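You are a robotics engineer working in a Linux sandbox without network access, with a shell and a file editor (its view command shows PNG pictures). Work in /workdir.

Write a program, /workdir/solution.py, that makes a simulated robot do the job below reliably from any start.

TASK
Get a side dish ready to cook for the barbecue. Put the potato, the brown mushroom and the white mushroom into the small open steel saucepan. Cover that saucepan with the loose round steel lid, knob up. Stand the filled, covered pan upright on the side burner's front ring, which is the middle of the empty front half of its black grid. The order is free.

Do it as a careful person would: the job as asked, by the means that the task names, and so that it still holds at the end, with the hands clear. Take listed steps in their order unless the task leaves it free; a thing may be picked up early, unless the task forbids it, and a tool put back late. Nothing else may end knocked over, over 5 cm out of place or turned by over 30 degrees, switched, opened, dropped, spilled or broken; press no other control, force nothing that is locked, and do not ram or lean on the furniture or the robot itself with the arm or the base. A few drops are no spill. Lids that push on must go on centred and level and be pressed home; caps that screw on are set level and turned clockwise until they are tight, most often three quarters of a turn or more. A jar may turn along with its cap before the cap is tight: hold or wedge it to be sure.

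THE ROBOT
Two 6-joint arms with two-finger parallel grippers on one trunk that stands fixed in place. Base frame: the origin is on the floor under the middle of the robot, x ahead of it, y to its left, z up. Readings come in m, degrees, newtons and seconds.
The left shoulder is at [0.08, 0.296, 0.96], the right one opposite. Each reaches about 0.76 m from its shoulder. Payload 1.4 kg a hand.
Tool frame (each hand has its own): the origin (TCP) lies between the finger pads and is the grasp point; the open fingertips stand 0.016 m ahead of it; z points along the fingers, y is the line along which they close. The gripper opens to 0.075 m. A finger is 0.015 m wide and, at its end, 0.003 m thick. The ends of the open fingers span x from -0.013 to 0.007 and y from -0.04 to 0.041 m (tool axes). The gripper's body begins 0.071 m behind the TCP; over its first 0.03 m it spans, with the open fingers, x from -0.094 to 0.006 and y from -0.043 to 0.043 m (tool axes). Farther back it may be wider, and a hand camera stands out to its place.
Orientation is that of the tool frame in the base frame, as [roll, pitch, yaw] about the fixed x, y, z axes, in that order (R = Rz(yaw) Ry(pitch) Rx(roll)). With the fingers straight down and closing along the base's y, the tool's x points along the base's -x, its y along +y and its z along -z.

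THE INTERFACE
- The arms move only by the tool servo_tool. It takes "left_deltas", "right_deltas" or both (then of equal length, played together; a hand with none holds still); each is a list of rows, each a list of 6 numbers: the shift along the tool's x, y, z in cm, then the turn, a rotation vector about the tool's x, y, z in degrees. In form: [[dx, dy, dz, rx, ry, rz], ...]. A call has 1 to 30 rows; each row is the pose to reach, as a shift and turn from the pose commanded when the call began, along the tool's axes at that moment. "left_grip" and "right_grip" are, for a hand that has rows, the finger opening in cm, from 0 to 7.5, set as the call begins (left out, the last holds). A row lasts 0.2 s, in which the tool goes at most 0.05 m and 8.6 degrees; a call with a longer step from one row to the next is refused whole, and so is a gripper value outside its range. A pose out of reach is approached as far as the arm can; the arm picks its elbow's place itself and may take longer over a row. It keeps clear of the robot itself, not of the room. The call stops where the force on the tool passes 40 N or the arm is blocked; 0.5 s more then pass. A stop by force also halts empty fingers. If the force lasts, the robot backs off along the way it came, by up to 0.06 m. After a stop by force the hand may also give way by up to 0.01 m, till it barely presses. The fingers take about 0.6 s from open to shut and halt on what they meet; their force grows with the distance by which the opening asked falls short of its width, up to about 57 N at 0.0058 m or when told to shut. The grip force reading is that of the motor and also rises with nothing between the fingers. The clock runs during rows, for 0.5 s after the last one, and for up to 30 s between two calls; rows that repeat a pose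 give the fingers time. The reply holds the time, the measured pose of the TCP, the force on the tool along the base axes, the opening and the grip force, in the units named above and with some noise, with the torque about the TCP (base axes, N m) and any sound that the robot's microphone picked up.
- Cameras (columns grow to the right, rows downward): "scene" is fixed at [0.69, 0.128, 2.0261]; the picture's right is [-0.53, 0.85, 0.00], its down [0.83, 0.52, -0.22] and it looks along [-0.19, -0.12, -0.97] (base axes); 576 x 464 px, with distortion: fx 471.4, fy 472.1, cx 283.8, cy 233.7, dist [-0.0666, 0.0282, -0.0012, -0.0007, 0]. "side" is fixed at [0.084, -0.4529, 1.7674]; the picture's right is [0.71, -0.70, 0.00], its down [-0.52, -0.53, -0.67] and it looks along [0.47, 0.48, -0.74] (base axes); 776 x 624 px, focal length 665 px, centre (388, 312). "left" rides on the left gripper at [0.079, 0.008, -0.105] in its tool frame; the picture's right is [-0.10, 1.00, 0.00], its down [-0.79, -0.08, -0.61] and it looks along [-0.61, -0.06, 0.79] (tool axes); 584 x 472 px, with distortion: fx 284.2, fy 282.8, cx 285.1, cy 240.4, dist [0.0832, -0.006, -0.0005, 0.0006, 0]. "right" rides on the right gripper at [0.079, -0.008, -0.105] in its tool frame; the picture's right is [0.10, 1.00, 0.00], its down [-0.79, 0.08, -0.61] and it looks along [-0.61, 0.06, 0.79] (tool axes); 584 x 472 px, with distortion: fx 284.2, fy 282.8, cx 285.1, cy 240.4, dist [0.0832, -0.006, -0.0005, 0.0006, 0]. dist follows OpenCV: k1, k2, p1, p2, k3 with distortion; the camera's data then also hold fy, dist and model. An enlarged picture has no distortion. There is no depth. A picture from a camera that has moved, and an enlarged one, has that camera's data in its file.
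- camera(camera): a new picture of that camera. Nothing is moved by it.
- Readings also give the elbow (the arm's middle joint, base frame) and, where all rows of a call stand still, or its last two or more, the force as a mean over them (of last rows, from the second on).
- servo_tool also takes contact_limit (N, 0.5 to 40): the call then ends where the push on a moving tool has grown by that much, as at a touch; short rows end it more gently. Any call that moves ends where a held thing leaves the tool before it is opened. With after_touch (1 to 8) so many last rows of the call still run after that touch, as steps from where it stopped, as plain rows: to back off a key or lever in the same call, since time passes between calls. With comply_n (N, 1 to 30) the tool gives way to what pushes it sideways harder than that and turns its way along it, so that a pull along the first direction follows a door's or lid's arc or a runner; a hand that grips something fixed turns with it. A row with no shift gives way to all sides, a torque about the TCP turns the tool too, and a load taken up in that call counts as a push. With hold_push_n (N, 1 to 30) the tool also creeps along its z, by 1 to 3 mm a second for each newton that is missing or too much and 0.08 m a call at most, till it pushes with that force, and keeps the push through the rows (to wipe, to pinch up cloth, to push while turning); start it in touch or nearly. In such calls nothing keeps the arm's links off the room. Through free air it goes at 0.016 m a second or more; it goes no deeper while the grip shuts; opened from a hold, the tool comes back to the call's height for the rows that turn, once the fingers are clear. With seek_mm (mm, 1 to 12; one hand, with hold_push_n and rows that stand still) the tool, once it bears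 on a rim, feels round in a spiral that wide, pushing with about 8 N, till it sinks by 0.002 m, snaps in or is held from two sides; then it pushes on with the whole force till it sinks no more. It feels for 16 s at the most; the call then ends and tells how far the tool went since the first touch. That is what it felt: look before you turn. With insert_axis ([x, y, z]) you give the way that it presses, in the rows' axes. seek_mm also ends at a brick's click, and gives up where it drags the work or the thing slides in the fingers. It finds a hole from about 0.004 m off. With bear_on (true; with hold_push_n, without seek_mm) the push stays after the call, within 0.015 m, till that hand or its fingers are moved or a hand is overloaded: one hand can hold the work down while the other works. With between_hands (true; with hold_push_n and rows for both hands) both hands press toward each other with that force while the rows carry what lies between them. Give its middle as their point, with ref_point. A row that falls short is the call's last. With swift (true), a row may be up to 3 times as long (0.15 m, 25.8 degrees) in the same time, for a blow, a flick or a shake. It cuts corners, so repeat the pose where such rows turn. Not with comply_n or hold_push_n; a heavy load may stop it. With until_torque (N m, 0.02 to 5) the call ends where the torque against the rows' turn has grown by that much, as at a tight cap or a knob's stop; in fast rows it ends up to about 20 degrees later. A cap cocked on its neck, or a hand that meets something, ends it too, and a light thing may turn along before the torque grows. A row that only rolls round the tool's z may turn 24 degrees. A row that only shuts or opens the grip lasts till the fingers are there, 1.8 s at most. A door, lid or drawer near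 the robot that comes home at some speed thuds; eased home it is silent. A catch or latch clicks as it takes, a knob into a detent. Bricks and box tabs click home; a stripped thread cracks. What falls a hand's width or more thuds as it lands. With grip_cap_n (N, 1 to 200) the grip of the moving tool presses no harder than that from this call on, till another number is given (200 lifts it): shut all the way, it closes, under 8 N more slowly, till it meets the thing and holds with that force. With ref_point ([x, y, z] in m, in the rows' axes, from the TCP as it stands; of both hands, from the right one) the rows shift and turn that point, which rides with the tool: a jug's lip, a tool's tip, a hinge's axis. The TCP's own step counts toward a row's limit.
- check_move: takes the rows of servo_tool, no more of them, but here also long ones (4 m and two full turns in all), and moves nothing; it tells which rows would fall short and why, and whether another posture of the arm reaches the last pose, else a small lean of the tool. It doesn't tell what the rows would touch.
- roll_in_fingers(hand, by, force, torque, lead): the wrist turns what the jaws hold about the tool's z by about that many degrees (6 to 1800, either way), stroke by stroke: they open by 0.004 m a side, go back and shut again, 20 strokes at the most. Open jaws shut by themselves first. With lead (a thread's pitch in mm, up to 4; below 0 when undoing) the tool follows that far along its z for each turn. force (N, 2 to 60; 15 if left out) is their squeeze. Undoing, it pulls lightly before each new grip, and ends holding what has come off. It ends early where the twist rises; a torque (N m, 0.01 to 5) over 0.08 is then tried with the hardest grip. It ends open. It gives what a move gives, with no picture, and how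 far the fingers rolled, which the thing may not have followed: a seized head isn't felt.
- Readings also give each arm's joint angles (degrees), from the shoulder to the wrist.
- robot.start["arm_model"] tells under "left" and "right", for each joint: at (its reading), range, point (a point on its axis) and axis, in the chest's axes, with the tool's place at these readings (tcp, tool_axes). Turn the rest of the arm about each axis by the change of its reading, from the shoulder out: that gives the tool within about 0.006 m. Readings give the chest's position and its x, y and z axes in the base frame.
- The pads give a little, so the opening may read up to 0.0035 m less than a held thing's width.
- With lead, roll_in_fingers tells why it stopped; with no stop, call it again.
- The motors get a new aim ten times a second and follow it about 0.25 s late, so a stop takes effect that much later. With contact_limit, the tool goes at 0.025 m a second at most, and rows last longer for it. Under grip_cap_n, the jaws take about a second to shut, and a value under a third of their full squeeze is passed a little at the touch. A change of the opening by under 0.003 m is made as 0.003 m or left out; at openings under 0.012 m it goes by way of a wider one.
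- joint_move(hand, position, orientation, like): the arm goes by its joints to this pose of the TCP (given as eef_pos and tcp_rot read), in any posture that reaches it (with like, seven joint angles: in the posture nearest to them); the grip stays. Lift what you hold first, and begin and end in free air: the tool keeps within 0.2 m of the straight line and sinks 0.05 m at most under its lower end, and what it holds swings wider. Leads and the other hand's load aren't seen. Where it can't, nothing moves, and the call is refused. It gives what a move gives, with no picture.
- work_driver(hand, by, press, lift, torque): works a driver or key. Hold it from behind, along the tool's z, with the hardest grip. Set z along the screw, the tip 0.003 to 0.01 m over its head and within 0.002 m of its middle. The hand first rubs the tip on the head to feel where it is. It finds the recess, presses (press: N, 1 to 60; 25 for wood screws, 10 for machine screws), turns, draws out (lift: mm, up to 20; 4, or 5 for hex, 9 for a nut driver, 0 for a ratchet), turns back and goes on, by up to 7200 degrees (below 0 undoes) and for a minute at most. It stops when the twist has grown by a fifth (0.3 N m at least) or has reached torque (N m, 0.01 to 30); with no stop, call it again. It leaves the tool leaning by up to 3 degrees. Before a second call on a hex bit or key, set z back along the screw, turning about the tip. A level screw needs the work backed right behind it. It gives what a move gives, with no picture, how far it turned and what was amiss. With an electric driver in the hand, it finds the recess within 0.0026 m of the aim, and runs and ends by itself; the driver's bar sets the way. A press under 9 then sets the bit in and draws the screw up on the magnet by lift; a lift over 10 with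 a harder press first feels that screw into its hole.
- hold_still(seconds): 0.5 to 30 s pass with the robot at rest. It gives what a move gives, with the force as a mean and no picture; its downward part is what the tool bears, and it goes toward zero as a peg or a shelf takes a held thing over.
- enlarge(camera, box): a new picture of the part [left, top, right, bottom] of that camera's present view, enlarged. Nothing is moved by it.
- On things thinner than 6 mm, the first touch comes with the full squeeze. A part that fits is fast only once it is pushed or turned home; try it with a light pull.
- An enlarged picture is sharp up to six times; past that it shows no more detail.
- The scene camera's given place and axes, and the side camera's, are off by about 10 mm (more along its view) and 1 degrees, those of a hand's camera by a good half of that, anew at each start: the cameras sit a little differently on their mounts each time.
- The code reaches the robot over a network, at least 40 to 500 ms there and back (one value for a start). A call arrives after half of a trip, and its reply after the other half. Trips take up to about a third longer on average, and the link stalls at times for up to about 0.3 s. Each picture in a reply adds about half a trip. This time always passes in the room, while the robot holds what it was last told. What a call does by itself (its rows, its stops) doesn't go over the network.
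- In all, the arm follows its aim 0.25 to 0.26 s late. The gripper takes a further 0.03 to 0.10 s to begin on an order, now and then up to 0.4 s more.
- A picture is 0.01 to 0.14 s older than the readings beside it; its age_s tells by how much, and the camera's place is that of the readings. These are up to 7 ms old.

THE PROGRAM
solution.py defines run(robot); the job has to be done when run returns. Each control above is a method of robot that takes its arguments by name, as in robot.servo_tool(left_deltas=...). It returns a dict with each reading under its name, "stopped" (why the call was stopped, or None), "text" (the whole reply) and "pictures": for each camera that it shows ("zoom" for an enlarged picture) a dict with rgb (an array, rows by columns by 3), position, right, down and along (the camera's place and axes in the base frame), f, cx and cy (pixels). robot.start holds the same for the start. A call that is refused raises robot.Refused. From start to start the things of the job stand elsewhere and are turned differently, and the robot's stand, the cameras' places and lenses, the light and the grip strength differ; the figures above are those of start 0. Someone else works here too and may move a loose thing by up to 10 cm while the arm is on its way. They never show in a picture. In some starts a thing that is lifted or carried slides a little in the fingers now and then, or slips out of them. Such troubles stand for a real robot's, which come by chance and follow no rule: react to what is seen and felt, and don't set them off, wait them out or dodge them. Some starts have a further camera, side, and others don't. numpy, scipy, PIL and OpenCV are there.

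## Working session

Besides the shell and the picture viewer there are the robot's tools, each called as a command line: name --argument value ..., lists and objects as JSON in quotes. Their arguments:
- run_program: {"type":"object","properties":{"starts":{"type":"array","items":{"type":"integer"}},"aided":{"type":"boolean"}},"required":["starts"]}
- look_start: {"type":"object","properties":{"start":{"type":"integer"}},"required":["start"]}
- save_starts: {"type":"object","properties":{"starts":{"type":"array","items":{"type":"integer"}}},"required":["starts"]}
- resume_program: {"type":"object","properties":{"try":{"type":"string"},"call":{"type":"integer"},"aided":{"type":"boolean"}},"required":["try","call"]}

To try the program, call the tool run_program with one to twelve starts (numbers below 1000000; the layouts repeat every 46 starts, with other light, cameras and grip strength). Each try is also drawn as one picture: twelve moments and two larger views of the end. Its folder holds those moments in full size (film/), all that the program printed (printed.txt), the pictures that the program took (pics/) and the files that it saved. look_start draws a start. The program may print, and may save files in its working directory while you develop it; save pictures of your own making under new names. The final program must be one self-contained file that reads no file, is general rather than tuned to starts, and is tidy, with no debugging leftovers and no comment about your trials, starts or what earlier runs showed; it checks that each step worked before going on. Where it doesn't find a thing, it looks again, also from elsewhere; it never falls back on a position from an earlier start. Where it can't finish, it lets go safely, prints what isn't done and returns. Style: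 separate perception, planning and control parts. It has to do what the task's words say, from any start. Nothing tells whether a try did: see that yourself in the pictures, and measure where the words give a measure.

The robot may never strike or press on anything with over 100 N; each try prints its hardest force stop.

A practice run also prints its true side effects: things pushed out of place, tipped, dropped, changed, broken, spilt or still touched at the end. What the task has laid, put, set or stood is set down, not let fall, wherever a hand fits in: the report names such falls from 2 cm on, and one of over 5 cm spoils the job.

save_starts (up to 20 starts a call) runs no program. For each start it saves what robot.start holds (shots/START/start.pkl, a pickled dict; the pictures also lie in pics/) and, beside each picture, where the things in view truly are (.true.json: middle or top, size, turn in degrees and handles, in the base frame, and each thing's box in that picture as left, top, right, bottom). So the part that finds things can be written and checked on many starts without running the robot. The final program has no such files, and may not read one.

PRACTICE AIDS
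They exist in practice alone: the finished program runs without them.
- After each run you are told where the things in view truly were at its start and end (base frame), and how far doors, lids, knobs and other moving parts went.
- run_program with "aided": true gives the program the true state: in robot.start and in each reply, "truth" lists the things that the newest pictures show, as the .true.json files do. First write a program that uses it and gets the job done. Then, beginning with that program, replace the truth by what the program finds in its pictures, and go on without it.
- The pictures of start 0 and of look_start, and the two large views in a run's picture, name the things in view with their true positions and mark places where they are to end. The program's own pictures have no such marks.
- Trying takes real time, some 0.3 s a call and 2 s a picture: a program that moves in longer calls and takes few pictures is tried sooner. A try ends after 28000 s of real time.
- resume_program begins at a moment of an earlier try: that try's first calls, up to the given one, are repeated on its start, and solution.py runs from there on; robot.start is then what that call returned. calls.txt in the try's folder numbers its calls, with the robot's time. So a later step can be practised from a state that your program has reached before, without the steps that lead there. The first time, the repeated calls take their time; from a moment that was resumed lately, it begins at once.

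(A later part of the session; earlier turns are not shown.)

```bash
cd /workdir && cat src/d_world.py src/f_control.py
```

```text
# ----------------------------------------------------------------------------------------------
# Perception: where the things and the hands are
# ----------------------------------------------------------------------------------------------

class Belief:
    """The joint covariance of six error terms for each camera, arm and thing."""

    def __init__(self, names):
        self.slots = {name: 6 * k + np.arange(6) for k, name in enumerate(names)}
        self.covariance = np.eye(6 * len(names))

    def rows(self, names):
        return np.concatenate([self.slots[name] for name in names])

    def of(self, names):
        return self.covariance[np.ix_(self.rows(names), self.rows(names))]

    def loosen(self, name, deviations):
        self.covariance[self.slots[name], self.slots[name]] += np.square(deviations)

    def reset(self, name, deviations):
        self.covariance[self.slots[name]] = self.covariance[:, self.slots[name]] = 0
        self.loosen(name, deviations)

    def absorb(self, names, fit):
        """Takes in a fit of some errors and returns what follows from it for all of them."""
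        prior = self.of(names)
        gain = np.linalg.solve(prior, self.covariance[self.rows(names)]).T
        self.covariance -= gain @ (prior - fit.covariance) @ gain.T
        changes = gain @ fit.parameters
        return {name: changes[slot] for name, slot in self.slots.items()}


class World:
    """The best estimate of the things' poses, of the arms' joint errors and of the cameras' mounts.

    Riders are the things in the pan and the lid that closes it; their poses are kept in the pan's frame.
    """
    JOINT_ERROR = np.array([0.6, 1.2, 1.6, 2.2, 2.0, 2.2]) * DEG
    JOINT_PLAY = np.array([0.3, 0.4, 0.6, 0.6, 0.5, 0.5]) * DEG
    WORK_AREA = (0.3, -0.8), (1.1, 0.7)
    LEAST_SEEN, LEAST_SUPPORT, FOUND_SUPPORT = 20, 0.35, 0.55

    def __init__(self, robot, arms):
        self.robot, self.arms, self.things = robot, arms, make_things()
        self.belief = Belief(["scene", *HANDS, *self.things])
        self.belief.reset("scene", spread(10, 16, 0.8, 0.8))
        self.scene = Picture.from_reply(robot.start["pictures"]["scene"])
        self.mounts, self.last_joints, self.riders = {}, {}, {}
        for hand in HANDS:
            self.belief.reset(hand, self.JOINT_ERROR)

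    def __getitem__(self, name):
        if name in self.riders:
            return self.things[name].at(self["saucepan"].pose @ self.riders[name])
        for arm in self.arms.values():
            if arm.load == name:
                return self.things[name].at(arm.pose @ arm.grip)
        return self.things[name]

    def knows(self, name):
        """Whether a thing has a known place of its own."""
        return self.things[name].pose is not None

    def unknown(self):
        return [name for name in self.things if not self.knows(name) and name not in self.riders]

    def is_standing(self, name):
        return self.knows(name) and all(arm.load != name for arm in self.arms.values())

    def contents(self):
        return [self[name] for name in self.riders if name != "lid"]

    def standing(self, *without):
        """The things whose places are known and that no hand holds."""
        names = [name for name in self.things if self.is_standing(name) and name not in without]
        return [self[name] for name in names] + (self.contents() if "saucepan" in names else [])

    def floor_under(self, thing):
        """The level at which a thing would come to rest if it were let go."""
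        if thing.name != "saucepan" and self.knows("saucepan") and self["saucepan"].holds(thing):
            return self["saucepan"].position[2] + (Pan.HEIGHT if thing.name == "lid" else Pan.FLOOR)
        return self["side burner"].floor_under(thing.position)

    def room_for(self, thing, poses):
        """How far a thing at these poses on the counter would be from the other things and from the edges."""
        points = carry(poses, thing.hull)
        return np.minimum(clearance(points, self.standing(thing.name, "side burner")),
                          self["side burner"].from_edges(points).min(axis=-1))

    def put(self, thing, deviations):
        self.forget(thing.name)
        self.things[thing.name] = thing
        self.belief.reset(thing.name, deviations)

    def forget(self, name):
        self.things[name] = self.things[name].at(None)
        self.riders.pop(name, None)
        if name == "lid":
            self.things["saucepan"].lid = None

    def stow(self, thing):
        """From now on the thing goes wherever the pan goes."""
        self.forget(thing.name)
        self.riders[thing.name] = inverse(self["saucepan"].pose) @ thing.pose
        if thing.name == "lid":
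            self.things["saucepan"].lid = thing.at(self.riders["lid"])

    def stow_vegetables(self):
        for name, thing in list(self.things.items()):
            if isinstance(thing, Vegetable) and self.is_standing(name) and self["saucepan"].holds(thing):
                self.stow(thing)

    def calibrate_mount(self, hand, data):
        """Finds the camera's true place on the hand from the outline of the fingers; the best result is kept."""
        arm, picture = self.arms[hand], Picture.from_reply(data)
        nominal = inverse(arm.reading) @ picture.pose
        fitter = OutlineFit(picture, [Fingers(arm.opening)], lambda change: [inverse(nudged(nominal, change))],
                            np.diag(spread(5, 5, 0.5, 0.5) ** 2))
        along = np.r_[nominal[:3, 2], 0, 0, 0]
        fit = max((fitter.search(start=depth * MM * along) for depth in (-10, 0, 10)), key=lambda fit: fit.score)
        if fit.support[0] > self.mounts.get(hand, (None, -1))[1]:
            self.mounts[hand] = nudged(nominal, fit.parameters), fit.support[0]

    def eye(self, camera):
        return self.scene.pose if camera == "scene" else self.arms[camera].pose @ self.mounts[camera][0]

    def take(self, camera, around=None, half_width=0.17):
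        """A new picture, enlarged round a point if one is given, with its camera's best known pose."""
        if around is None:
            picture = Picture.from_reply(self.robot.camera(camera=camera)["pictures"][camera])
        else:
            half = half_width * self.scene.focal[0] / norm(around - self.scene.pose[:3, 3])
            middle = np.clip(self.scene.project(around), half, self.scene.size - half)
            box = [int(edge) for edge in (*(middle - half), *(middle + half))]
            picture = Picture.from_reply(self.robot.enlarge(camera=camera, box=box)["pictures"]["zoom"])
        picture.pose = self.eye(camera)
        for hand, arm in self.arms.items():
            for part in Gripper.convex_parts(arm.opening):
                picture.hide(carry(arm.pose, part), 2 * MM if hand == camera else 6 * MM)
            if hand != camera:
                centres, radii = Gripper.body_balls()
                balls = [*zip(carry(arm.pose, centres), radii), *zip(*arm_balls(hand, arm.joints + arm.offsets))]
                for centre, radius in balls:
                    picture.hide(centre[None], radius + 6 * MM)
        return picture

    def fit(self, picture, camera, names, screens):
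        """The errors of a camera, of the arms and of things that best explain a picture; and their names."""
        holders = {arm.load: hand for hand, arm in self.arms.items() if arm.load in names}
        hands = [hand for hand in HANDS if hand == camera or hand in holders.values()]
        slots = ["scene"] * (camera == "scene") + hands + names

        def placing(errors):
            errors = dict(zip(slots, errors.reshape(-1, 6)))
            tools = {hand: forward(hand, self.arms[hand].joints + self.arms[hand].offsets + errors[hand])
                     for hand in hands}
            eye = inverse(nudged(picture.pose, errors[camera]) if camera == "scene"
                          else tools[camera] @ self.mounts[camera][0])
            return [eye @ (tools[holders[name]] @ slipped(self.arms[holders[name]].grip, errors[name])
                           if name in holders else nudged(self.things[name].pose, errors[name])) for name in names]

        things, screens = [self.things[name] for name in names], [self[name] for name in screens]
        return OutlineFit(picture, things, placing, self.belief.of(slots), screens).search(), slots

    def match(self, picture, camera, least_supports, screens):
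        """Tells of each thing in good view whether it is near its place; if all are, the fit is taken in."""
        names = list(least_supports)
        fit, slots = self.fit(picture, camera, names, [name for name in screens if name not in names])
        verdicts = {name: bool(support >= least_supports[name])
                    for name, seen, support in zip(names, fit.seen, fit.support) if seen >= self.LEAST_SEEN}
        if all(verdicts.values()):
            self.apply(self.belief.absorb(slots, fit))
            picture.pose = self.eye(camera)
        return verdicts

    def seek(self, picture, camera, name, screens):
        """The verdict on a thing that fits poorly; a wider search is taken in where it does clearly better."""
        near_support = self.fit(picture, camera, [name], [other for other in screens if other != name])[0].support[0]
        firm = self.belief.covariance.copy()
        self.belief.loosen(name, spread(10, 3, 3, 10) if self.is_standing(name) else 5 * self[name].creep)
        if camera in HANDS:
            self.belief.loosen(camera, self.JOINT_ERROR / 2)
        if self.match(picture, camera, {name: max(self.FOUND_SUPPORT, near_support + 0.15)}, screens).get(name):
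            return True
        self.belief.covariance = firm
        return self.match(picture, camera, {name: self.LEAST_SUPPORT}, screens).get(name)

    def correct(self, picture, camera, names, sought):
        """Corrects the estimates by a picture and gives the verdicts; more is asked of sought things."""
        for hand, arm in self.arms.items():
            travel = np.abs(arm.joints - self.last_joints.get(hand, 0)).max()
            self.last_joints[hand] = arm.joints
            self.belief.loosen(hand, self.JOINT_PLAY * np.clip(travel / (15 * DEG), 0.4 * (hand == camera), 1.3))
            if arm.load:
                self.belief.loosen(arm.load, self[arm.load].creep)
        names = [name for name in names if self.knows(name) and picture.shows(picture.outline(self[name])[0]).any()]
        for name in names:
            self.belief.loosen(name, spread(0.5, 0, 0, 0.2))
        asked = {name: self.FOUND_SUPPORT if name in sought else self.LEAST_SUPPORT for name in names}
        verdicts = {}
        while asked and not all((verdicts := self.match(picture, camera, asked, names)).values()):
            asked = {name: support for name, support in asked.items() if verdicts.get(name, True)}
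        for name in names:
            if name not in asked:
                verdicts[name] = name in sought and self.seek(picture, camera, name, names)
        return verdicts

    def apply(self, changes):
        self.scene.pose = nudged(self.scene.pose, changes["scene"])
        for name, thing in self.things.items():
            if self.knows(name):
                self.things[name] = thing.at(nudged(thing.pose, changes[name]))
        for hand, arm in self.arms.items():
            arm.offsets = arm.offsets + changes[hand]
            if arm.load:
                arm.grip = slipped(arm.grip, changes[arm.load])

    def look_at(self, name, camera):
        """Looks at a thing and its neighbours. Tells whether it is still there, or None if it is out of sight."""
        spot = self[name].spot
        names = [other for other in self.things if self.knows(other)
                 and (camera == "scene" if other == "side burner" else norm(self[other].position - spot) < 0.2)]
        sought = [name] + [arm.load for arm in self.arms.values()]
        return self.correct(self.take(camera, spot if camera == "scene" else None), camera, names, sought).get(name)

    def find(self, picture):
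        """Searches a picture for things whose places are not known, and enters those that it finds."""
        view = picture.from_above(*self.WORK_AREA, 1.5 * MM)
        loose = spread(50, 0.5, 0.2, 5)
        if not self.knows("side burner"):
            for place in likely_places(view, self.things["side burner"], lambda place: True, 1):
                support, burner = fit_place(picture, at_front_end(view, fit_place(picture, place)[1]))
                if support > self.FOUND_SUPPORT:
                    self.put(burner, loose)
        if not self.knows("side burner"):
            return
        burner, others = self["side burner"], self.standing("side burner")

        def allowed(place):
            return (burner.is_work_area(place.position) and place.shows_in(picture)
                    and not any(place.overlaps(other) for other in others))

        def rated(place):
            """Any outline finds some edges on the grid."""
            floor = burner.floor_under(place.position)
            merit, place = rate_place(picture, view, place, floor, others)
            return merit - 0.15 * (floor > COUNTER), place

        options = []
        for name in self.unknown():
            fits = map(rated, likely_places(view, self.things[name], allowed, 6 if name == "saucepan" else 3))
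            options.append([(0, None)] + [(merit, place) for merit, place in fits if merit > self.FOUND_SUPPORT])
        for choice in sorted(itertools.product(*options), key=lambda choice: -sum(merit for merit, _ in choice)):
            places = [place for _, place in choice if place]
            if not any(one.overlaps(other) for one, other in itertools.combinations(places, 2)):
                for place in places:
                    self.put(place, loose)
                return

    def search(self, camera):
        """Checks the known things in a new picture and searches it for the others."""
        picture, names = self.take(camera), list(self.things)
        if camera == "scene":
            for name, there in self.correct(picture, camera, names, names).items():
                if not there and name != "side burner" and self.is_standing(name):
                    self.forget(name)
            if self.is_standing("saucepan"):
                merit, pan = along_handle(picture, self["saucepan"])
                if merit > 0.15 and abs(wrap(heading(pan.pose) - heading(self["saucepan"].pose))) > 7 * DEG:
                    self.forget("saucepan")
        if self.unknown():
            self.find(picture)
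            if not self.knows("saucepan") and "lid" in self.riders:
                self.forget("lid")
                self.find(picture)
            self.correct(picture, camera, names if camera == "scene" else names[1:], names)

    def inspect_pan(self):
        """Looks closely from above, to see how the lid sits on the pan or else what lies in it."""
        laid_on = self.is_standing("lid") and self["saucepan"].holds(self["lid"])
        covered = laid_on or "lid" in self.riders
        expected = [] if covered else self.contents()
        for thing in expected:
            self.put(thing, thing.unrest)
        picture, names = self.take("scene", self["saucepan"].position), list(self.things)
        verdicts = self.correct(picture, "scene", names, names)
        unseen = [thing for thing in expected if verdicts.get(thing.name) is False]
        if covered and any(thing.brown and thing.shows_in(picture) for thing in self.contents()):
            self.forget("lid")
        elif laid_on and self["saucepan"].is_closed_by(self["lid"]):
            self.stow(self["lid"])
        for thing in unseen:
            self.forget(thing.name)
        if self.unknown():
            self.find(self.take("scene"))
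        for thing in unseen:
            if not self.knows(thing.name):
                self.stow(thing)
        self.stow_vegetables()


# ----------------------------------------------------------------------------------------------
# Control: an arm that follows poses, allowing for its joint errors, friction and sag
# ----------------------------------------------------------------------------------------------

class Arm:
    """Joints are as read; with offsets added they are the true ones, and bias is what the command adds."""
    MOST_ROWS, MOST_BIAS = 30, 18 * MM

    def __init__(self, robot, hand):
        self.robot, self.hand = robot, hand
        self.offsets, self.bias = np.zeros(6), np.zeros(6)
        self.load = self.grip = None
        self.weight, self.weight_point = 0.0, np.zeros(3)
        self.note(robot.start)
        self.command = self.joints

    def note(self, reply):
        self.reading = shift(*reply[f"{self.hand}_eef_pos"])
        self.reading[:3, :3] = Rotation.from_euler("xyz", reply[f"{self.hand}_tcp_rot"], degrees=True).as_matrix()
        self.joints = solve_joints(self.hand, self.reading, least_bend=0)[0]
        self.opening, self.pressure = reply[f"{self.hand}_gripper_width"], reply[f"{self.hand}_grip_force"]
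        self.posture = reply[f"{self.hand}_joint angles"]

    @property
    def pose(self):
        return forward(self.hand, self.joints + self.offsets)

    def commands_for(self, poses):
        joints = solve_joints(self.hand, poses)[0] - self.offsets
        commands = joints - sag(self.hand, joints, self.weight_point, self.weight) + self.bias
        return np.clip(commands, JOINT_LOW + 1.5 * DEG, JOINT_HIGH - 1.5 * DEG)

    def send(self, commands, opening=None, **options):
        """One call that runs through joint commands."""
        relative = inverse(forward(self.hand, self.command)) @ forward(self.hand, commands)
        turns = Rotation.from_matrix(relative[:, :3, :3]).as_rotvec(degrees=True)
        options[f"{self.hand}_deltas"] = np.column_stack([100 * relative[:, :3, 3], turns]).tolist()
        if opening is not None:
            options[f"{self.hand}_grip"] = float(np.clip(100 * opening, 0, 7.5))
        reply = self.robot.servo_tool(**options)
        self.note(reply)
        if reply["stopped"] or "out of reach" in reply["text"]:
            self.bias = np.zeros(6)
            self.command = self.commands_for(self.pose)
            self.anchor()
            raise Trouble(f"the {self.hand} arm was stopped")
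        self.command = commands[-1]

    def follow(self, poses, speed=0.11, at_once=False):
        """Moves smoothly through true poses at up to that speed, or at once: in a single call."""
        way = np.vstack([np.linspace(self.command, self.commands_for(poses[0]), 8), self.commands_for(poses[1:])])
        frames = forward(self.hand, way)
        steps = np.array([change_between(*pair) for pair in zip(frames, frames[1:])])
        rows = np.r_[0, np.cumsum(np.maximum(norm(steps[:, :3]), 0.25 * norm(steps[:, 3:])) / (0.2 * speed) + 1e-6)]
        calls = 1 if at_once else int(np.ceil(rows[-1] / 22))
        count = min(int(np.ceil(1.25 * rows[-1] / calls)) + 2, self.MOST_ROWS)
        paces = np.minimum(np.minimum(np.arange(count), np.arange(count)[::-1]) + 0.7, 0.2 * count + 1)
        for call in range(calls):
            stops = (call + np.cumsum(paces) / paces.sum()) / calls * rows[-1]
            self.send(resampled(way, np.interp(stops, rows, np.arange(len(way)))))

    def move(self, pose, speed=0.06):
        self.follow(between(self.pose, pose, np.linspace(0, 1, 12)), speed)

    def settle(self, pose, tolerance=2 * MM, tries=3):
        """Adds to the command until the hand rests at the pose, unless something is in its way."""
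        for _ in range(tries):
            start, error = self.pose, change_between(self.pose, pose)[:3]
            if gap_between(start, pose) < tolerance:
                break
            missing = solve_joints(self.hand, pose)[0] - self.joints - self.offsets
            bias = self.bias + self.command + 0.8 * missing - self.commands_for(pose)
            size = gap_between(self.reading, forward(self.hand, self.joints + bias))
            self.bias = bias * self.MOST_BIAS / max(size, self.MOST_BIAS)
            self.send(np.linspace(self.command, self.commands_for(pose), 4)[1:])
            if norm(error) > 0.011 and change_between(start, self.pose)[:3] @ unit(error) < 0.0015:
                self.relax(self.weight)
                raise Trouble(f"the {self.hand} hand has met something")

    def relax(self, weight=0.0):
        """Takes away all push and pull but that for a weight, so that the hand stays where it is."""
        self.weight, self.bias = weight, np.zeros(6)
        self.move(self.pose, 0.03)

    def set_fingers(self, opening, force=200.0):
        """The next move begins without bias. A stop does no harm here, since the arm is to stand still anyway."""
        self.bias = np.zeros(6)
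        with contextlib.suppress(Trouble):
            self.send(self.command[None], opening, grip_cap_n=force)

    def wait(self, seconds=0.5):
        self.note(self.robot.hold_still(seconds=seconds))

    def presses(self, force):
        """Whether the fingers press harder than that; a reading that is near it is taken thrice."""
        readings = [self.pressure]
        while abs(readings[0] - force) < 0.7 and len(readings) < 3:
            self.wait()
            readings.append(self.pressure)
        return np.mean(readings) > force

    def pinch(self, width):
        """Closes lightly on a soft thing that is at most so wide, in tries that each end a little narrower.

        A fine order given in touch can squeeze hard, so each try opens first and ends with the smallest step.
        """
        free = width
        while free > 0.7 * width:
            self.set_fingers(free + 6.5 * MM)
            self.set_fingers(free + 2 * MM)
            self.set_fingers(self.opening - 2.2 * MM)
            if self.presses(1.5):
                break
            free = min(free - 0.2 * MM, self.opening)

    def anchor(self):
        """Makes the robot's commanded pose equal to the one kept here, with the elbow bent the same way."""
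        pose = forward(self.hand, self.command)
        angles = Rotation.from_matrix(pose[:3, :3]).as_euler("xyz", degrees=True)
        posture = [*self.posture[:3], float(self.command[2] / DEG), *self.posture[4:]]
        try:
            self.note(self.robot.joint_move(hand=self.hand, position=pose[:3, 3].tolist(),
                                            orientation=angles.tolist(), like=posture))
        except self.robot.Refused:
            self.command = self.joints
```

```bash
cd /workdir && cat src/a_geometry.py src/b_shapes.py
```

```text
"""Fill a saucepan with a potato and two mushrooms, cover it, and stand it on the side burner.

The file has five parts: geometry, shapes, perception, planning and control; the job is at the end.
Lengths are in metres, angles in radians, and a pose is a 4 x 4 matrix in the robot's base frame.
"""
import contextlib
import copy
import functools
import itertools

import cv2
import numpy as np
from scipy.spatial.transform import Rotation

MM = 1e-3
DEG = np.pi / 180
UP = np.array([0.0, 0.0, 1.0])
HANDS = ("left", "right")


class Trouble(Exception):
    """A step could not be done."""


# ----------------------------------------------------------------------------------------------
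# Geometry and kinematics
# ----------------------------------------------------------------------------------------------

def norm(vectors):
    return np.sqrt(np.einsum("...k,...k->...", vectors, vectors))


def unit(vectors):
    return vectors / (norm(vectors)[..., None] + 1e-12)


def wrap(angle):
    return (angle + np.pi) % (2 * np.pi) - np.pi


def resampled(rows, stops):
    """Rows at fractional indices."""
    return np.column_stack([np.interp(stops, np.arange(len(rows)), column) for column in rows.T])


def shift(x, y, z):
    """Pose(s) that only translate."""
    offsets = np.stack(np.broadcast_arrays(x, y, z), axis=-1)
    pose = np.zeros(offsets.shape[:-1] + (4, 4)) + np.eye(4)
    pose[..., :3, 3] = offsets
    return pose


def turn(axis, angle):
    """Pose(s) that only rotate about "x", "y" or "z"."""
    i, j = {"x": (1, 2), "y": (2, 0), "z": (0, 1)}[axis]
    pose = np.zeros(np.shape(angle) + (4, 4)) + np.eye(4)
    pose[..., i, i] = pose[..., j, j] = np.cos(angle)
    pose[..., j, i] = np.sin(angle)
    pose[..., i, j] = -np.sin(angle)
    return pose


def inverse(pose):
    return np.linalg.inv(pose)


def carry(pose, points):
    """Points (n, 3) as moved by one pose or by a stack of poses."""
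    return points @ np.swapaxes(pose[..., :3, :3], -1, -2) + pose[..., None, :3, 3]


def nudged(pose, change):
    """The pose shifted by change[:3] and turned about its own origin by change[3:], in base axes."""
    result = pose.copy()
    result[:3, 3] += change[:3]
    result[:3, :3] = Rotation.from_rotvec(change[3:]).as_matrix() @ pose[:3, :3]
    return result


def slipped(grip, change):
    """A thing's pose in a hand, turned about the point between the fingers and shifted."""
    return nudged(np.eye(4), change) @ grip


def spread(across, height, tip, spin):
    """Standard deviations of a pose, given in millimetres and degrees."""
    return np.array([across * MM, across * MM, height * MM, tip * DEG, tip * DEG, spin * DEG])


def change_between(start, end):
    """The change with which nudged() leads from start to end."""
    rotation = Rotation.from_matrix(end[:3, :3] @ start[:3, :3].T).as_rotvec()
    return np.concatenate([end[:3, 3] - start[:3, 3], rotation])


def gap_between(start, end):
    """How far two poses are apart; a turn counts by what it moves at a hand's length."""
    change = change_between(start, end)
    return max(norm(change[:3]), 0.1 * norm(change[3:]))


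def between(start, end, fractions):
    """Poses on the straight way from start to end, for one pair or for stacks; fractions is the first axis."""
    rotation = Rotation.from_matrix(end[..., :3, :3] @ np.swapaxes(start[..., :3, :3], -1, -2)).as_rotvec()
    poses = []
    for fraction in fractions:
        pose = start + fraction * (end - start)
        pose[..., :3, :3] = Rotation.from_rotvec(fraction * rotation).as_matrix() @ start[..., :3, :3]
        poses.append(pose)
    return np.array(poses)


def raised(pose, height):
    return shift(0, 0, height) @ pose


def heading(pose):
    return np.arctan2(pose[..., 1, 0], pose[..., 0, 0])


def lean(pose):
    return np.arccos(np.clip(pose[..., 2, 2], -1, 1))


def tool_turn(yaw, tilt, roll):
    """The fingers point down and forward along yaw, tilted from the vertical and rolled about their axis."""
    return turn("z", yaw) @ turn("y", np.pi - tilt) @ turn("z", roll)


ARM_BASE = {"left": np.array([0.06, 0.3, 0.96]), "right": np.array([0.06, -0.3, 0.96])}
SHOULDER_OFFSET, UPPER_ARM, WRIST_LINK = 0.02, 0.264, 0.074
FOREARM = np.array([-0.06, 0.0, 0.245])
WRIST_TO_TCP = np.array([0.044, 0.0, 0.1662])
JOINT_LOW = np.array([-140, -60, 14, -88, -88, -118]) * DEG
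JOINT_HIGH = np.array([140, 118, 175, 88, 88, 118]) * DEG
JOINT_AXES = np.array([[0, 0, 1], [0, 1, 0], [0, 1, 0], [0, 1, 0], [-1, 0, 0], [0, 0, 1]])
JOINT_STIFFNESS = np.array([80, 80, 80, 10, 10, 10])


def link_frames(hand, joints):
    """The frame after each of the six joints, and the tool's frame."""
    q = np.moveaxis(joints, -1, 0)
    steps = [shift(*ARM_BASE[hand]) @ turn("z", q[0]), shift(SHOULDER_OFFSET, 0, 0) @ turn("y", q[1]),
             shift(0, 0, UPPER_ARM) @ turn("y", q[2]), shift(*FOREARM) @ turn("y", q[3]),
             shift(0, 0, WRIST_LINK) @ turn("x", -q[4]), turn("z", q[5]), shift(*WRIST_TO_TCP)]
    frames = steps[:1]
    for step in steps[1:]:
        frames.append(frames[-1] @ step)
    return frames


def forward(hand, joints):
    return link_frames(hand, joints)[-1]


def solve_joints(hand, pose, least_bend=12 * DEG):
    """Elbow-up joint angles for tool pose(s), and the room (m) that is left to the arm's limits."""
    wrist = pose[..., :3, 3] - pose[..., :3, :3] @ WRIST_TO_TCP - ARM_BASE[hand]
    azimuth = np.arctan2(wrist[..., 1], wrist[..., 0])
    local = turn("z", -azimuth) @ pose
    pitch = (np.arctan2(local[..., 0, 2], local[..., 2, 2]) + 0.5 * np.pi) % (2 * np.pi) - 0.5 * np.pi
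    out = norm(wrist[..., :2]) - SHOULDER_OFFSET - WRIST_LINK * np.sin(pitch)
    height = wrist[..., 2] - WRIST_LINK * np.cos(pitch)
    span, forearm = np.hypot(out, height), norm(FOREARM)
    bend = np.arccos(np.clip((span ** 2 - UPPER_ARM ** 2 - forearm ** 2) / (2 * UPPER_ARM * forearm), -1, 1))
    bend = np.maximum(bend, least_bend)
    shoulder = np.arctan2(out, height) - np.arctan2(forearm * np.sin(bend), UPPER_ARM + forearm * np.cos(bend))
    elbow = bend - np.arctan2(FOREARM[0], FOREARM[2])
    joints = np.stack([azimuth, shoulder, elbow, pitch - shoulder - elbow,
                       np.arcsin(np.clip(local[..., 1, 2], -1, 1)),
                       np.arctan2(local[..., 1, 0], local[..., 1, 1])], axis=-1)
    to_limits = np.minimum(joints - JOINT_LOW, JOINT_HIGH - joints).min(axis=-1)
    return joints, np.minimum(0.12 * to_limits, UPPER_ARM + forearm - span)


def sag(hand, joints, point, weight):
    """How far each joint gives under a weight (N) that hangs at a point of the tool's frame."""
    frames = link_frames(hand, joints)
    centre = carry(frames[-1], point[..., None, :])[..., 0, :]
    torques = [np.sum(frame[..., :3, :3] @ axis * np.cross(weight * UP, centre - frame[..., :3, 3]), axis=-1)
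               for frame, axis in zip(frames, JOINT_AXES)]
    return np.stack(torques, axis=-1) / JOINT_STIFFNESS


# ----------------------------------------------------------------------------------------------
# Shapes: the outline that a camera sees, and the distance that a hand must keep
# ----------------------------------------------------------------------------------------------

COUNTER = 0.92
ANY_EDGE, BROWN_INSIDE, DARK_INSIDE, BRIGHT_INSIDE, SHADOW_OUTSIDE = range(5)


def edge(points, tangents, outward, eye, cue):
    """Outline rows: a point, its outward normal across the line of sight, and the kind of edge."""
    normals = unit(np.cross(tangents, points - eye))
    normals *= np.where(np.sum(normals * outward, axis=-1) < 0, -1, 1)[:, None]
    return np.column_stack([points, normals, np.full(len(points), cue)])


def spokes(count, start=0.0, end=2 * np.pi):
    angles = start + (np.arange(count) + 0.5) / count * (end - start)
    return np.column_stack([np.cos(angles), np.sin(angles), np.zeros(count)])


def ring_points(radius, height, count):
    return radius * spokes(count) + height * UP


def line_points(corners, spacing):
    """Evenly spaced points along a broken line."""
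    corners = np.asarray(corners, float)
    along = np.concatenate([[0], np.cumsum(norm(np.diff(corners, axis=0)))])
    stops = np.linspace(0, along[-1], int(np.ceil(along[-1] / spacing)) + 1)
    return np.column_stack([np.interp(stops, along, corners[:, k]) for k in range(3)])


def ring_edge(radius, height, eye, count, cue=ANY_EDGE, facing=0.0, half_arc=np.pi):
    """A level circle about the z axis, or an arc of it that is centred `facing` from the eye's side."""
    middle = np.arctan2(eye[1], eye[0]) + facing
    rays = spokes(count, middle - half_arc, middle + half_arc)
    return edge(radius * rays + height * UP, np.cross(UP, rays), rays, eye, cue)


def line_edge(start, end, outward, eye, count, cue=ANY_EDGE):
    start, end = np.asarray(start, float), np.asarray(end, float)
    points = start + (np.arange(count)[:, None] + 0.5) / count * (end - start)
    return edge(points, end - start, outward, eye, cue)


def tube_edge(start, end, half_width, half_height, eye, count):
    """Both flanks of a tube with an oval section."""
    rows = line_edge(start, end, UP, eye, count)
    scale = np.array([half_height, half_width, half_height])
    flank = np.zeros_like(rows)
    flank[:, :3] = scale * unit(scale * rows[:, 3:6])
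    return np.vstack([rows + flank, rows * [1, 1, 1, -1, -1, -1, 1] - flank])


def convex_edge(surface, eye, count, cue):
    """The silhouette of a convex body that is given by dense surface points."""
    sight = unit(surface.mean(axis=0) - eye)
    across = unit(np.cross(sight, [0.3, 0.5, 0.1] + UP))
    rays = spokes(count)[:, :2] @ np.array([across, np.cross(sight, across)])
    flat = (surface - eye) / ((surface - eye) @ sight)[:, None]
    return edge(surface[np.argmax(flat @ rays.T, axis=0)], np.cross(sight, rays), rays, eye, cue)


def sphere_points(count):
    height = 1 - (2 * np.arange(count) + 1) / count
    angle = np.arange(count) * np.pi * (3 - np.sqrt(5))
    radius = np.sqrt(1 - height ** 2)
    return np.column_stack([radius * np.cos(angle), radius * np.sin(angle), height])


def box_distance(*excess):
    """Distance to a box or a cylinder, from how far a point lies beyond each pair of its faces."""
    outside = np.sqrt(sum(np.maximum(e, 0) ** 2 for e in excess))
    return outside + np.minimum(functools.reduce(np.maximum, excess), 0)


def segment_distance(points, start, end):
    along = np.clip((points - start) @ (end - start) / np.sum((end - start) ** 2), 0, 1)
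    return norm(points - start - along[..., None] * (end - start))


class Thing:
    """A rigid thing. Subclasses give, in its own frame, local_outline, local_distance and a hull."""
    rest_height = outline_height = 0.0
    stays_level, soft_width = False, None
    weight_point = np.zeros(3)
    headings = (0.0,)
    unrest, creep, roughness = spread(4, 1, 1, 3), spread(1, 1, 1.5, 1.5), 1.0 * MM

    def __init__(self, name, pose=None):
        self.name, self.pose = name, pose

    def at(self, pose):
        other = copy.copy(self)
        other.pose = pose
        return other

    def resting(self, x, y, yaw=0.0, floor=COUNTER):
        return self.at(shift(x, y, floor + self.rest_height) @ turn("z", yaw))

    @property
    def position(self):
        return self.pose[:3, 3]

    @property
    def spot(self):
        """The point at which to look."""
        return self.position

    @property
    def extent(self):
        return norm(self.hull).max()

    def to_local(self, points):
        return (points - self.position) @ self.pose[:3, :3]

    def distance(self, points):
        return self.local_distance(self.to_local(points))

    def tumbled(self):
        """The shape to expect once the thing may have rolled."""
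        return self

    def shows_in(self, picture):
        """Whether a picture has the thing's colour at its place."""
        return True

    def overlaps(self, other):
        return norm((self.position - other.position)[:2]) < 0.8 * (self.footprint + other.footprint)


class Vegetable(Thing):
    """A rounded body about its middle; a squareness over 2 makes it boxier than an ellipsoid."""
    unrest, creep = spread(8, 4, 10, 12), Thing.creep * [1, 0.25, 1, 1, 1, 1]

    def __init__(self, name, brown):
        super().__init__(name)
        self.brown = brown
        self.surface = self.surface_points(2500)
        self.hull = np.vstack([self.surface_points(70), ring_points(0.008, -self.rest_height, 4)])
        self.width, self.footprint = 2 * self.radii[1], self.radii[1]

    def shows_in(self, picture):
        brightness, brownness = picture.tint(carry(self.pose, self.hull / 2))
        return brownness > 0.25 if self.brown else abs(brownness) < 0.25 and brightness > -0.15

    def overlaps(self, other):
        inside = isinstance(other, Pan) and norm((self.position - other.position)[:2]) < Pan.BORE - 0.018
        return super().overlaps(other) and not inside

    def grip_points(self, along):
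        return (2 * along[:, None] - 1) * [self.radii[0] - self.radii[1], 0, 0]

    def grip_cost(self, tools):
        """Fingers that close on a slant make a round body roll in them."""
        return (tools[:, 2, 1] / 0.45) ** 2 + (tools[:, 0, 3] / 0.025) ** 2

    def gauge(self, scaled):
        length, girth = np.abs(scaled[..., 0]), norm(scaled[..., 1:])
        return (length ** self.squareness + girth ** self.squareness) ** (1 / self.squareness) + 1e-9

    def surface_points(self, count):
        rays = sphere_points(count)
        return rays / self.gauge(rays)[:, None] * self.radii

    def local_outline(self, eye):
        return convex_edge(self.surface, eye, 48, BROWN_INSIDE if self.brown else ANY_EDGE)

    def local_distance(self, points):
        scaled = points / self.radii
        gauge, girth = self.gauge(scaled), norm(scaled[..., 1:]) + 1e-9
        lengthwise = (np.abs(scaled[..., 0]) / gauge) ** (self.squareness - 1) / self.radii[0]
        crosswise = (girth / gauge) ** (self.squareness - 1) * norm(scaled[..., 1:] / self.radii[1:]) / girth
        return (gauge - 1) / (np.hypot(lengthwise, crosswise) + 1e-9)


class Potato(Vegetable):
    radii, squareness, rest_height = np.array([45, 31.5, 26.5]) * MM, 2.6, 26.5 * MM
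    weight, squeeze = 1.6, 20.0
    headings = np.arange(0, 180, 15) * DEG


class Mushroom(Vegetable):
    """The cap; the short stem under it only raises it."""
    radii, squareness, rest_height = np.array([24.7, 24.7, 18]) * MM, 2.0, 26 * MM
    weight, soft_width = 0.3, 2 * radii[1]

    def tumbled(self):
        return TumbledMushroom(self.name, self.brown).at(self.pose)


class TumbledMushroom(Mushroom):
    """A mushroom that lies in any way is roughly a ball."""
    radii, rest_height, roughness = np.full(3, 22.5 * MM), 22.5 * MM, 2.2 * MM


class Lid(Thing):
    """The lid: its origin is under its middle, level with the low lip on which it stands."""
    RIM, LIP, DOME, KNOB, KNOB_HEIGHT, KNOB_THICKNESS = np.array([74, 3.5, 17, 14.2, 34.5, 9]) * MM
    hull = np.vstack([ring_points(RIM, 0, 36), ring_points(RIM / 2, 0, 8), [[0, 0, 0], [0, 0, 0.039]]])
    knob_surface = np.vstack([ring_points(r * MM, h * MM, 40) for r, h in ((14.2, 31), (14.2, 37), (12, 39), (7, 25))])
    dome_surface = np.vstack([ring_points(r * MM, (17 - 10.5 * (r / 74) ** 2) * MM, 120) for r in range(74, 0, -9)])
    width, footprint, stays_level, squeeze, weight = 2 * KNOB, RIM, True, 200.0, 1.8

    def grip_points(self, along):
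        return np.tile(self.KNOB_HEIGHT * UP, (len(along), 1))

    def grip_cost(self, tools):
        return (tools[:, 2, 1] / 0.25) ** 2

    def overlaps(self, other):
        return super().overlaps(other) and self.position[2] < other.position[2] + Pan.HEIGHT / 2

    def local_outline(self, eye):
        knob = convex_edge(self.knob_surface, eye, 20, ANY_EDGE)
        knob = knob[knob[:, 2] > 0.028]
        near = ring_edge(self.RIM, self.LIP, eye, 28, SHADOW_OUTSIDE, half_arc=1.3)
        far = convex_edge(self.dome_surface, eye, 64, ANY_EDGE)
        far = far[(far[:, :2] @ unit(eye[:2]) < 0.02) | (far[:, 2] > 2.2 * self.LIP)]
        return np.vstack([near, far, knob])

    def local_distance(self, points):
        radius, height = norm(points[..., :2]), points[..., 2]
        top = self.DOME - (self.DOME - 2 * self.LIP) * np.minimum(radius / self.RIM, 1) ** 2
        knob = box_distance(radius - self.KNOB, np.abs(height - self.KNOB_HEIGHT) - self.KNOB_THICKNESS / 2)
        return np.minimum(box_distance(radius - self.RIM, np.maximum(height - top, -height)), knob)


class Pan(Thing):
    """The saucepan: its origin is under the middle of its base and its handle runs along x.

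    Once the lid is on it, the two count as one thing; the weight is that of the filled and covered pan.
    """
    RIM, WALL, BORE, HEIGHT, FLOOR = np.array([72, 69, 67, 86, 3]) * MM
    HANDLE = np.array([[69, 0, 68], [146, 0, 108], [258, 0, 128]]) * MM
    HANDLE_WIDTH, HANDLE_THICKNESS = 17 * MM, 8 * MM
    hull = np.vstack([ring_points(WALL, 0, 20), ring_points(RIM, HEIGHT, 20), line_points(HANDLE, 0.02)])
    width, stays_level, squeeze = HANDLE_WIDTH, True, 200.0
    weight, weight_point, creep = 9.6, np.array([10, 0, 50]) * MM, Thing.creep * [1, 1, 1, 1, 2, 1]
    headings, outline_height, footprint = np.arange(0, 360, 4.5) * DEG, HEIGHT, RIM
    lid = None

    def grip_points(self, along):
        return resampled(self.HANDLE, 0.5 + 0.4 * along)

    def grip_cost(self, tools):
        """The handle should lie deep in the fingers, which close from above and below it; else the pan swivels."""
        lengthwise = unit(self.HANDLE[1] - self.HANDLE[0])
        askew = np.sum(np.square(tools[:, :3, 1] @ np.array([lengthwise, [0, 1, 0]]).T / [0.1, 0.05]), axis=1)
        shallow = np.maximum(5 * MM - tools[:, 1, 3] * np.sign(tools[:, 1, 2]), 0)
        return askew + (shallow / (4 * MM)) ** 2 + ((tools[:, 0, 3] - 0.105) / 0.03) ** 2

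    def top_outline(self, eye):
        if self.lid is None and eye[2] < self.HEIGHT + 0.05 * norm(eye[:2]):
            return ring_edge(self.WALL, self.HEIGHT, eye, 24, half_arc=1.1)
        if self.lid is None:
            return np.vstack([ring_edge(self.BORE, self.HEIGHT - MM, eye, 20, half_arc=1.0),
                              ring_edge(self.RIM, self.HEIGHT - MM, eye, 44, facing=np.pi, half_arc=np.pi - 1.0)])
        rows = self.lid.local_outline(self.lid.to_local(eye))
        return np.column_stack([carry(self.lid.pose, rows[:, :3]), rows[:, 3:6] @ self.lid.pose[:3, :3].T, rows[:, 6]])

    def local_outline(self, eye):
        root, bend, end = self.HANDLE
        section = 0.45 * self.HANDLE_WIDTH, 0.5 * self.HANDLE_THICKNESS
        rows = [self.top_outline(eye), tube_edge(0.8 * root + 0.2 * bend, bend, *section, eye, 8),
                tube_edge(bend, end, *section, eye, 10), line_edge(end - [0, 0.007, 0], end + [0, 0.007, 0], end, eye, 4)]
        if norm(eye[:2]) > 0.6 * abs(eye[2]) + self.RIM:
            flank = np.arccos(self.WALL / norm(eye[:2]))
            rows.append(ring_edge(self.WALL - 3 * MM, 1.5 * MM, eye, 16, SHADOW_OUTSIDE, half_arc=0.7 * flank))
            for ray in spokes(2, -2 * flank, 2 * flank) @ turn("z", np.arctan2(eye[1], eye[0]))[:3, :3].T:
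                rows.append(line_edge(self.WALL * ray + 0.012 * UP, self.WALL * ray + 0.075 * UP, ray, eye, 8))
        return np.vstack(rows)

    def overlaps(self, other):
        return other.overlaps(self)

    def holds(self, thing):
        return norm(self.to_local(thing.position)[:2]) < self.BORE

    def is_closed_by(self, lid):
        offset = lid.position - self.position - self.HEIGHT * UP
        return norm(offset[:2]) < 6.5 * MM and abs(offset[2]) < 15 * MM

    def local_distance(self, points):
        parts = [self.body_distance(norm(points[..., :2]), points[..., 2])]
        parts += [segment_distance(points, *self.HANDLE[k:k + 2]) - self.HANDLE_WIDTH / 2 for k in (0, 1)]
        return np.minimum.reduce(parts + ([self.lid.distance(points)] if self.lid else []))

    def body_distance(self, radius, height):
        return box_distance(radius - self.RIM, height - self.HEIGHT)


class HollowPan(Pan):
    """The pan for a hand that goes into it; its wall counts as so thick that no part of the hand passes through."""

    def body_distance(self, radius, height):
        wall = box_distance(np.maximum(self.BORE - radius, radius - self.RIM - 0.014), height - self.HEIGHT)
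        return np.minimum(wall, box_distance(radius - self.WALL, height - self.FLOOR))


class Burner(Thing):
    """The side burner in its counter: the origin is the middle of the grid's top and x runs to its back."""
    rest_height = 28 * MM
    CROSS_BARS = np.linspace(-0.28, 0.28, 13)
    LONG_BARS = np.array([-0.15, -0.075, 0.075, 0.15])
    BAR = 8 * MM
    FRONT_RING = np.array([-0.172, -0.008, 0.0])
    COUNTER_EDGE = -0.31
    extent = np.inf
    headings = np.arange(-60, 90, 2.5) * DEG

    @property
    def ring(self):
        return carry(self.pose, self.FRONT_RING[None])[0]

    spot = ring

    def from_edges(self, points):
        """How far points lie inside the free counter."""
        x, y, _ = np.moveaxis(self.to_local(points), -1, 0)
        return np.minimum(x - self.COUNTER_EDGE, -0.195 - y)

    def floor_under(self, point):
        x, y, _ = self.to_local(point)
        return COUNTER + self.rest_height * (abs(x) < 0.286 and abs(y) < 0.156)

    def is_work_area(self, point):
        """Whether a point is over the free counter or the front half of the grid."""
        x, y, _ = self.to_local(point)
        return x > self.COUNTER_EDGE - 0.015 and (y < -0.2 or x < 0 and y < 0.3)

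    def long_bar_edges(self, start, end, eye, count):
        return np.vstack([line_edge([start, y + side * self.BAR / 2, 0], [end, y + side * self.BAR / 2, 0],
                                    [0, side, 0], eye, count, BRIGHT_INSIDE)
                          for y in self.LONG_BARS for side in (-1, 1)])

    def local_outline(self, eye):
        """Both flanks of the bars of the grid's front half."""
        rows = [line_edge([x + side * self.BAR / 2, -0.15, 0], [x + side * self.BAR / 2, 0.15, 0], [side, 0, 0],
                          eye, 8, BRIGHT_INSIDE) for x in self.CROSS_BARS[:7] for side in (-1, 1)]
        return np.vstack(rows + [self.long_bar_edges(self.CROSS_BARS[0], 0, eye, 6)])

    def local_distance(self, points):
        """To the grid, its steel frame, the counter, the control panel, the rear half and the grill."""
        x, y, z = np.moveaxis(points, -1, 0)
        return np.minimum.reduce([box_distance(-0.286 - x, np.abs(y) - 0.156, z),
                                  box_distance(-0.32 - x, np.abs(y) - 0.195, z + 0.02),
                                  box_distance(self.COUNTER_EDGE - x, z + self.rest_height),
                                  box_distance(-0.42 - x, np.abs(y) - 0.2, z + 0.085),
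                                  box_distance(0.04 - x, -0.1 - y, z - 0.17),
                                  np.maximum(0.53 * (x + 0.35) - 0.85 * (y - 0.32), -0.5 - x)])


def clearance(points, obstacles, radii=0.0):
    """The smallest gap between each set of balls and the obstacles."""
    gaps = np.full(points.shape[:-1], 0.06)
    for thing in obstacles:
        near = norm(points - thing.position) < thing.extent + 0.06
        gaps[near] = np.minimum(gaps[near], thing.distance(points[near]))
    return (gaps - radii).min(axis=-1)


def make_things():
    things = [Burner("side burner"), Pan("saucepan"), Lid("lid"), Potato("potato", brown=True),
              Mushroom("brown mushroom", brown=True), Mushroom("white mushroom", brown=False)]
    return {thing.name: thing for thing in things}


class Gripper:
    """The hand in its tool frame. A finger's y is counted outward from its inner face."""
    WIDE = 0.075
    FRONT_RIDGE = np.array([[6.5, 3, 16], [6.5, 7.9, -11], [6.5, 23.5, -48], [6.5, 23.5, -62]]) * MM
    BACK_RIDGE = np.array([[-2.5, 0, 16], [-18, 0.4, 0], [-37, 1.8, -20], [-55, 3.7, -35], [-73, 0, -45],
                           [-92, 0, -50], [-92, 0, -66]]) * MM
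    CAMERA = np.array([86, 0, -114]) * MM

    @classmethod
    @functools.lru_cache()
    def finger_points(cls, opening):
        """Points along the edges of both fingers."""
        thickness = np.interp(-cls.BACK_RIDGE[:, 2], -cls.FRONT_RIDGE[:, 2], cls.FRONT_RIDGE[:, 1])
        outer_back = cls.BACK_RIDGE * [1, 0, 1] + thickness[:, None] * [0, 1, 0]
        pad = np.array([[6.5, 0, 16], [6.5, 0, 2], [6.5, 0, -12], [6.5, 0, -30], [-3, 0, 16], [-3, 0, 4],
                        [-3, 0, -8], [-11, 0, 7], [-17, 0, -2], [-15, 0, -16], [-28, 0, -12]]) * MM
        finger = np.vstack([line_points(cls.FRONT_RIDGE, 9 * MM), line_points(outer_back[:6], 16 * MM), pad])
        finger[:, 1] += opening / 2
        return np.vstack([finger, finger * [1, -1, 1]])

    @classmethod
    @functools.lru_cache()
    def body_balls(cls):
        """Centres and radii of balls that outline the gripper's body, its camera and the wrist."""
        frame = np.array([[0, -39, -64], [0, 39, -64], [-86, 39, -64], [-86, -39, -64], [0, -39, -64]]) * MM
        parts = [(line_points(frame, 18 * MM), 9 * MM), (line_points(frame[:2] - 0.02 * UP, 20 * MM), 9 * MM),
                 (line_points([[0, 0, -0.116], cls.CAMERA], 15 * MM), 12 * MM), (cls.CAMERA[None], 22 * MM),
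                 (line_points([[-0.044, 0, -0.11], [-0.044, 0, -0.19]], 30 * MM), 33 * MM)]
        return np.vstack([p for p, _ in parts]), np.concatenate([np.full(len(p), r) for p, r in parts])

    @classmethod
    def finger_outline(cls, opening, eye):
        rows = []
        for side in (-1, 1):
            front, back = ((ridge + [0, opening / 2, 0]) * [1, side, 1] for ridge in (cls.FRONT_RIDGE, cls.BACK_RIDGE))
            rows += [line_edge(front[k], front[k + 1], [0, side, 0], eye, 10, DARK_INSIDE) for k in (0, 1)]
            rows += [line_edge(back[k], back[k + 1], [0, -side, 0], eye, 5, DARK_INSIDE) for k in (0, 1, 2)]
            rows.append(line_edge(front[0], front[0] - [0, side * 2 * MM, 0], UP, eye, 3, DARK_INSIDE))
        return np.vstack(rows)

    @classmethod
    def convex_parts(cls, opening):
        finger = np.vstack([cls.FRONT_RIDGE, cls.BACK_RIDGE, cls.FRONT_RIDGE * [1, 0, 1],
                            [[-0.092, 0.0235, -0.05], [-0.092, 0.0235, -0.066]]]) + [0, opening / 2, 0]
        body = np.array([[x, y, z] for x in (6, -92) for y in (-45, 45) for z in (-56, -85)]) * MM
        return [finger, finger * [1, -1, 1], body]


def arm_balls(hand, joints):
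    """Centres (..., n, 3) and radii of balls that outline the forearm and the wrist."""
    frames = link_frames(hand, joints)
    parts = [carry(frames[2], np.linspace(0, 1, 6)[:, None] * UP * FOREARM[2] + [FOREARM[0], 0, 0]),
             carry(frames[4], np.array([[-0.055, 0, 0], [0, 0, 0]]))]
    centres = np.concatenate(parts, axis=-2)
    return centres, np.full(centres.shape[-2], 0.045)
```

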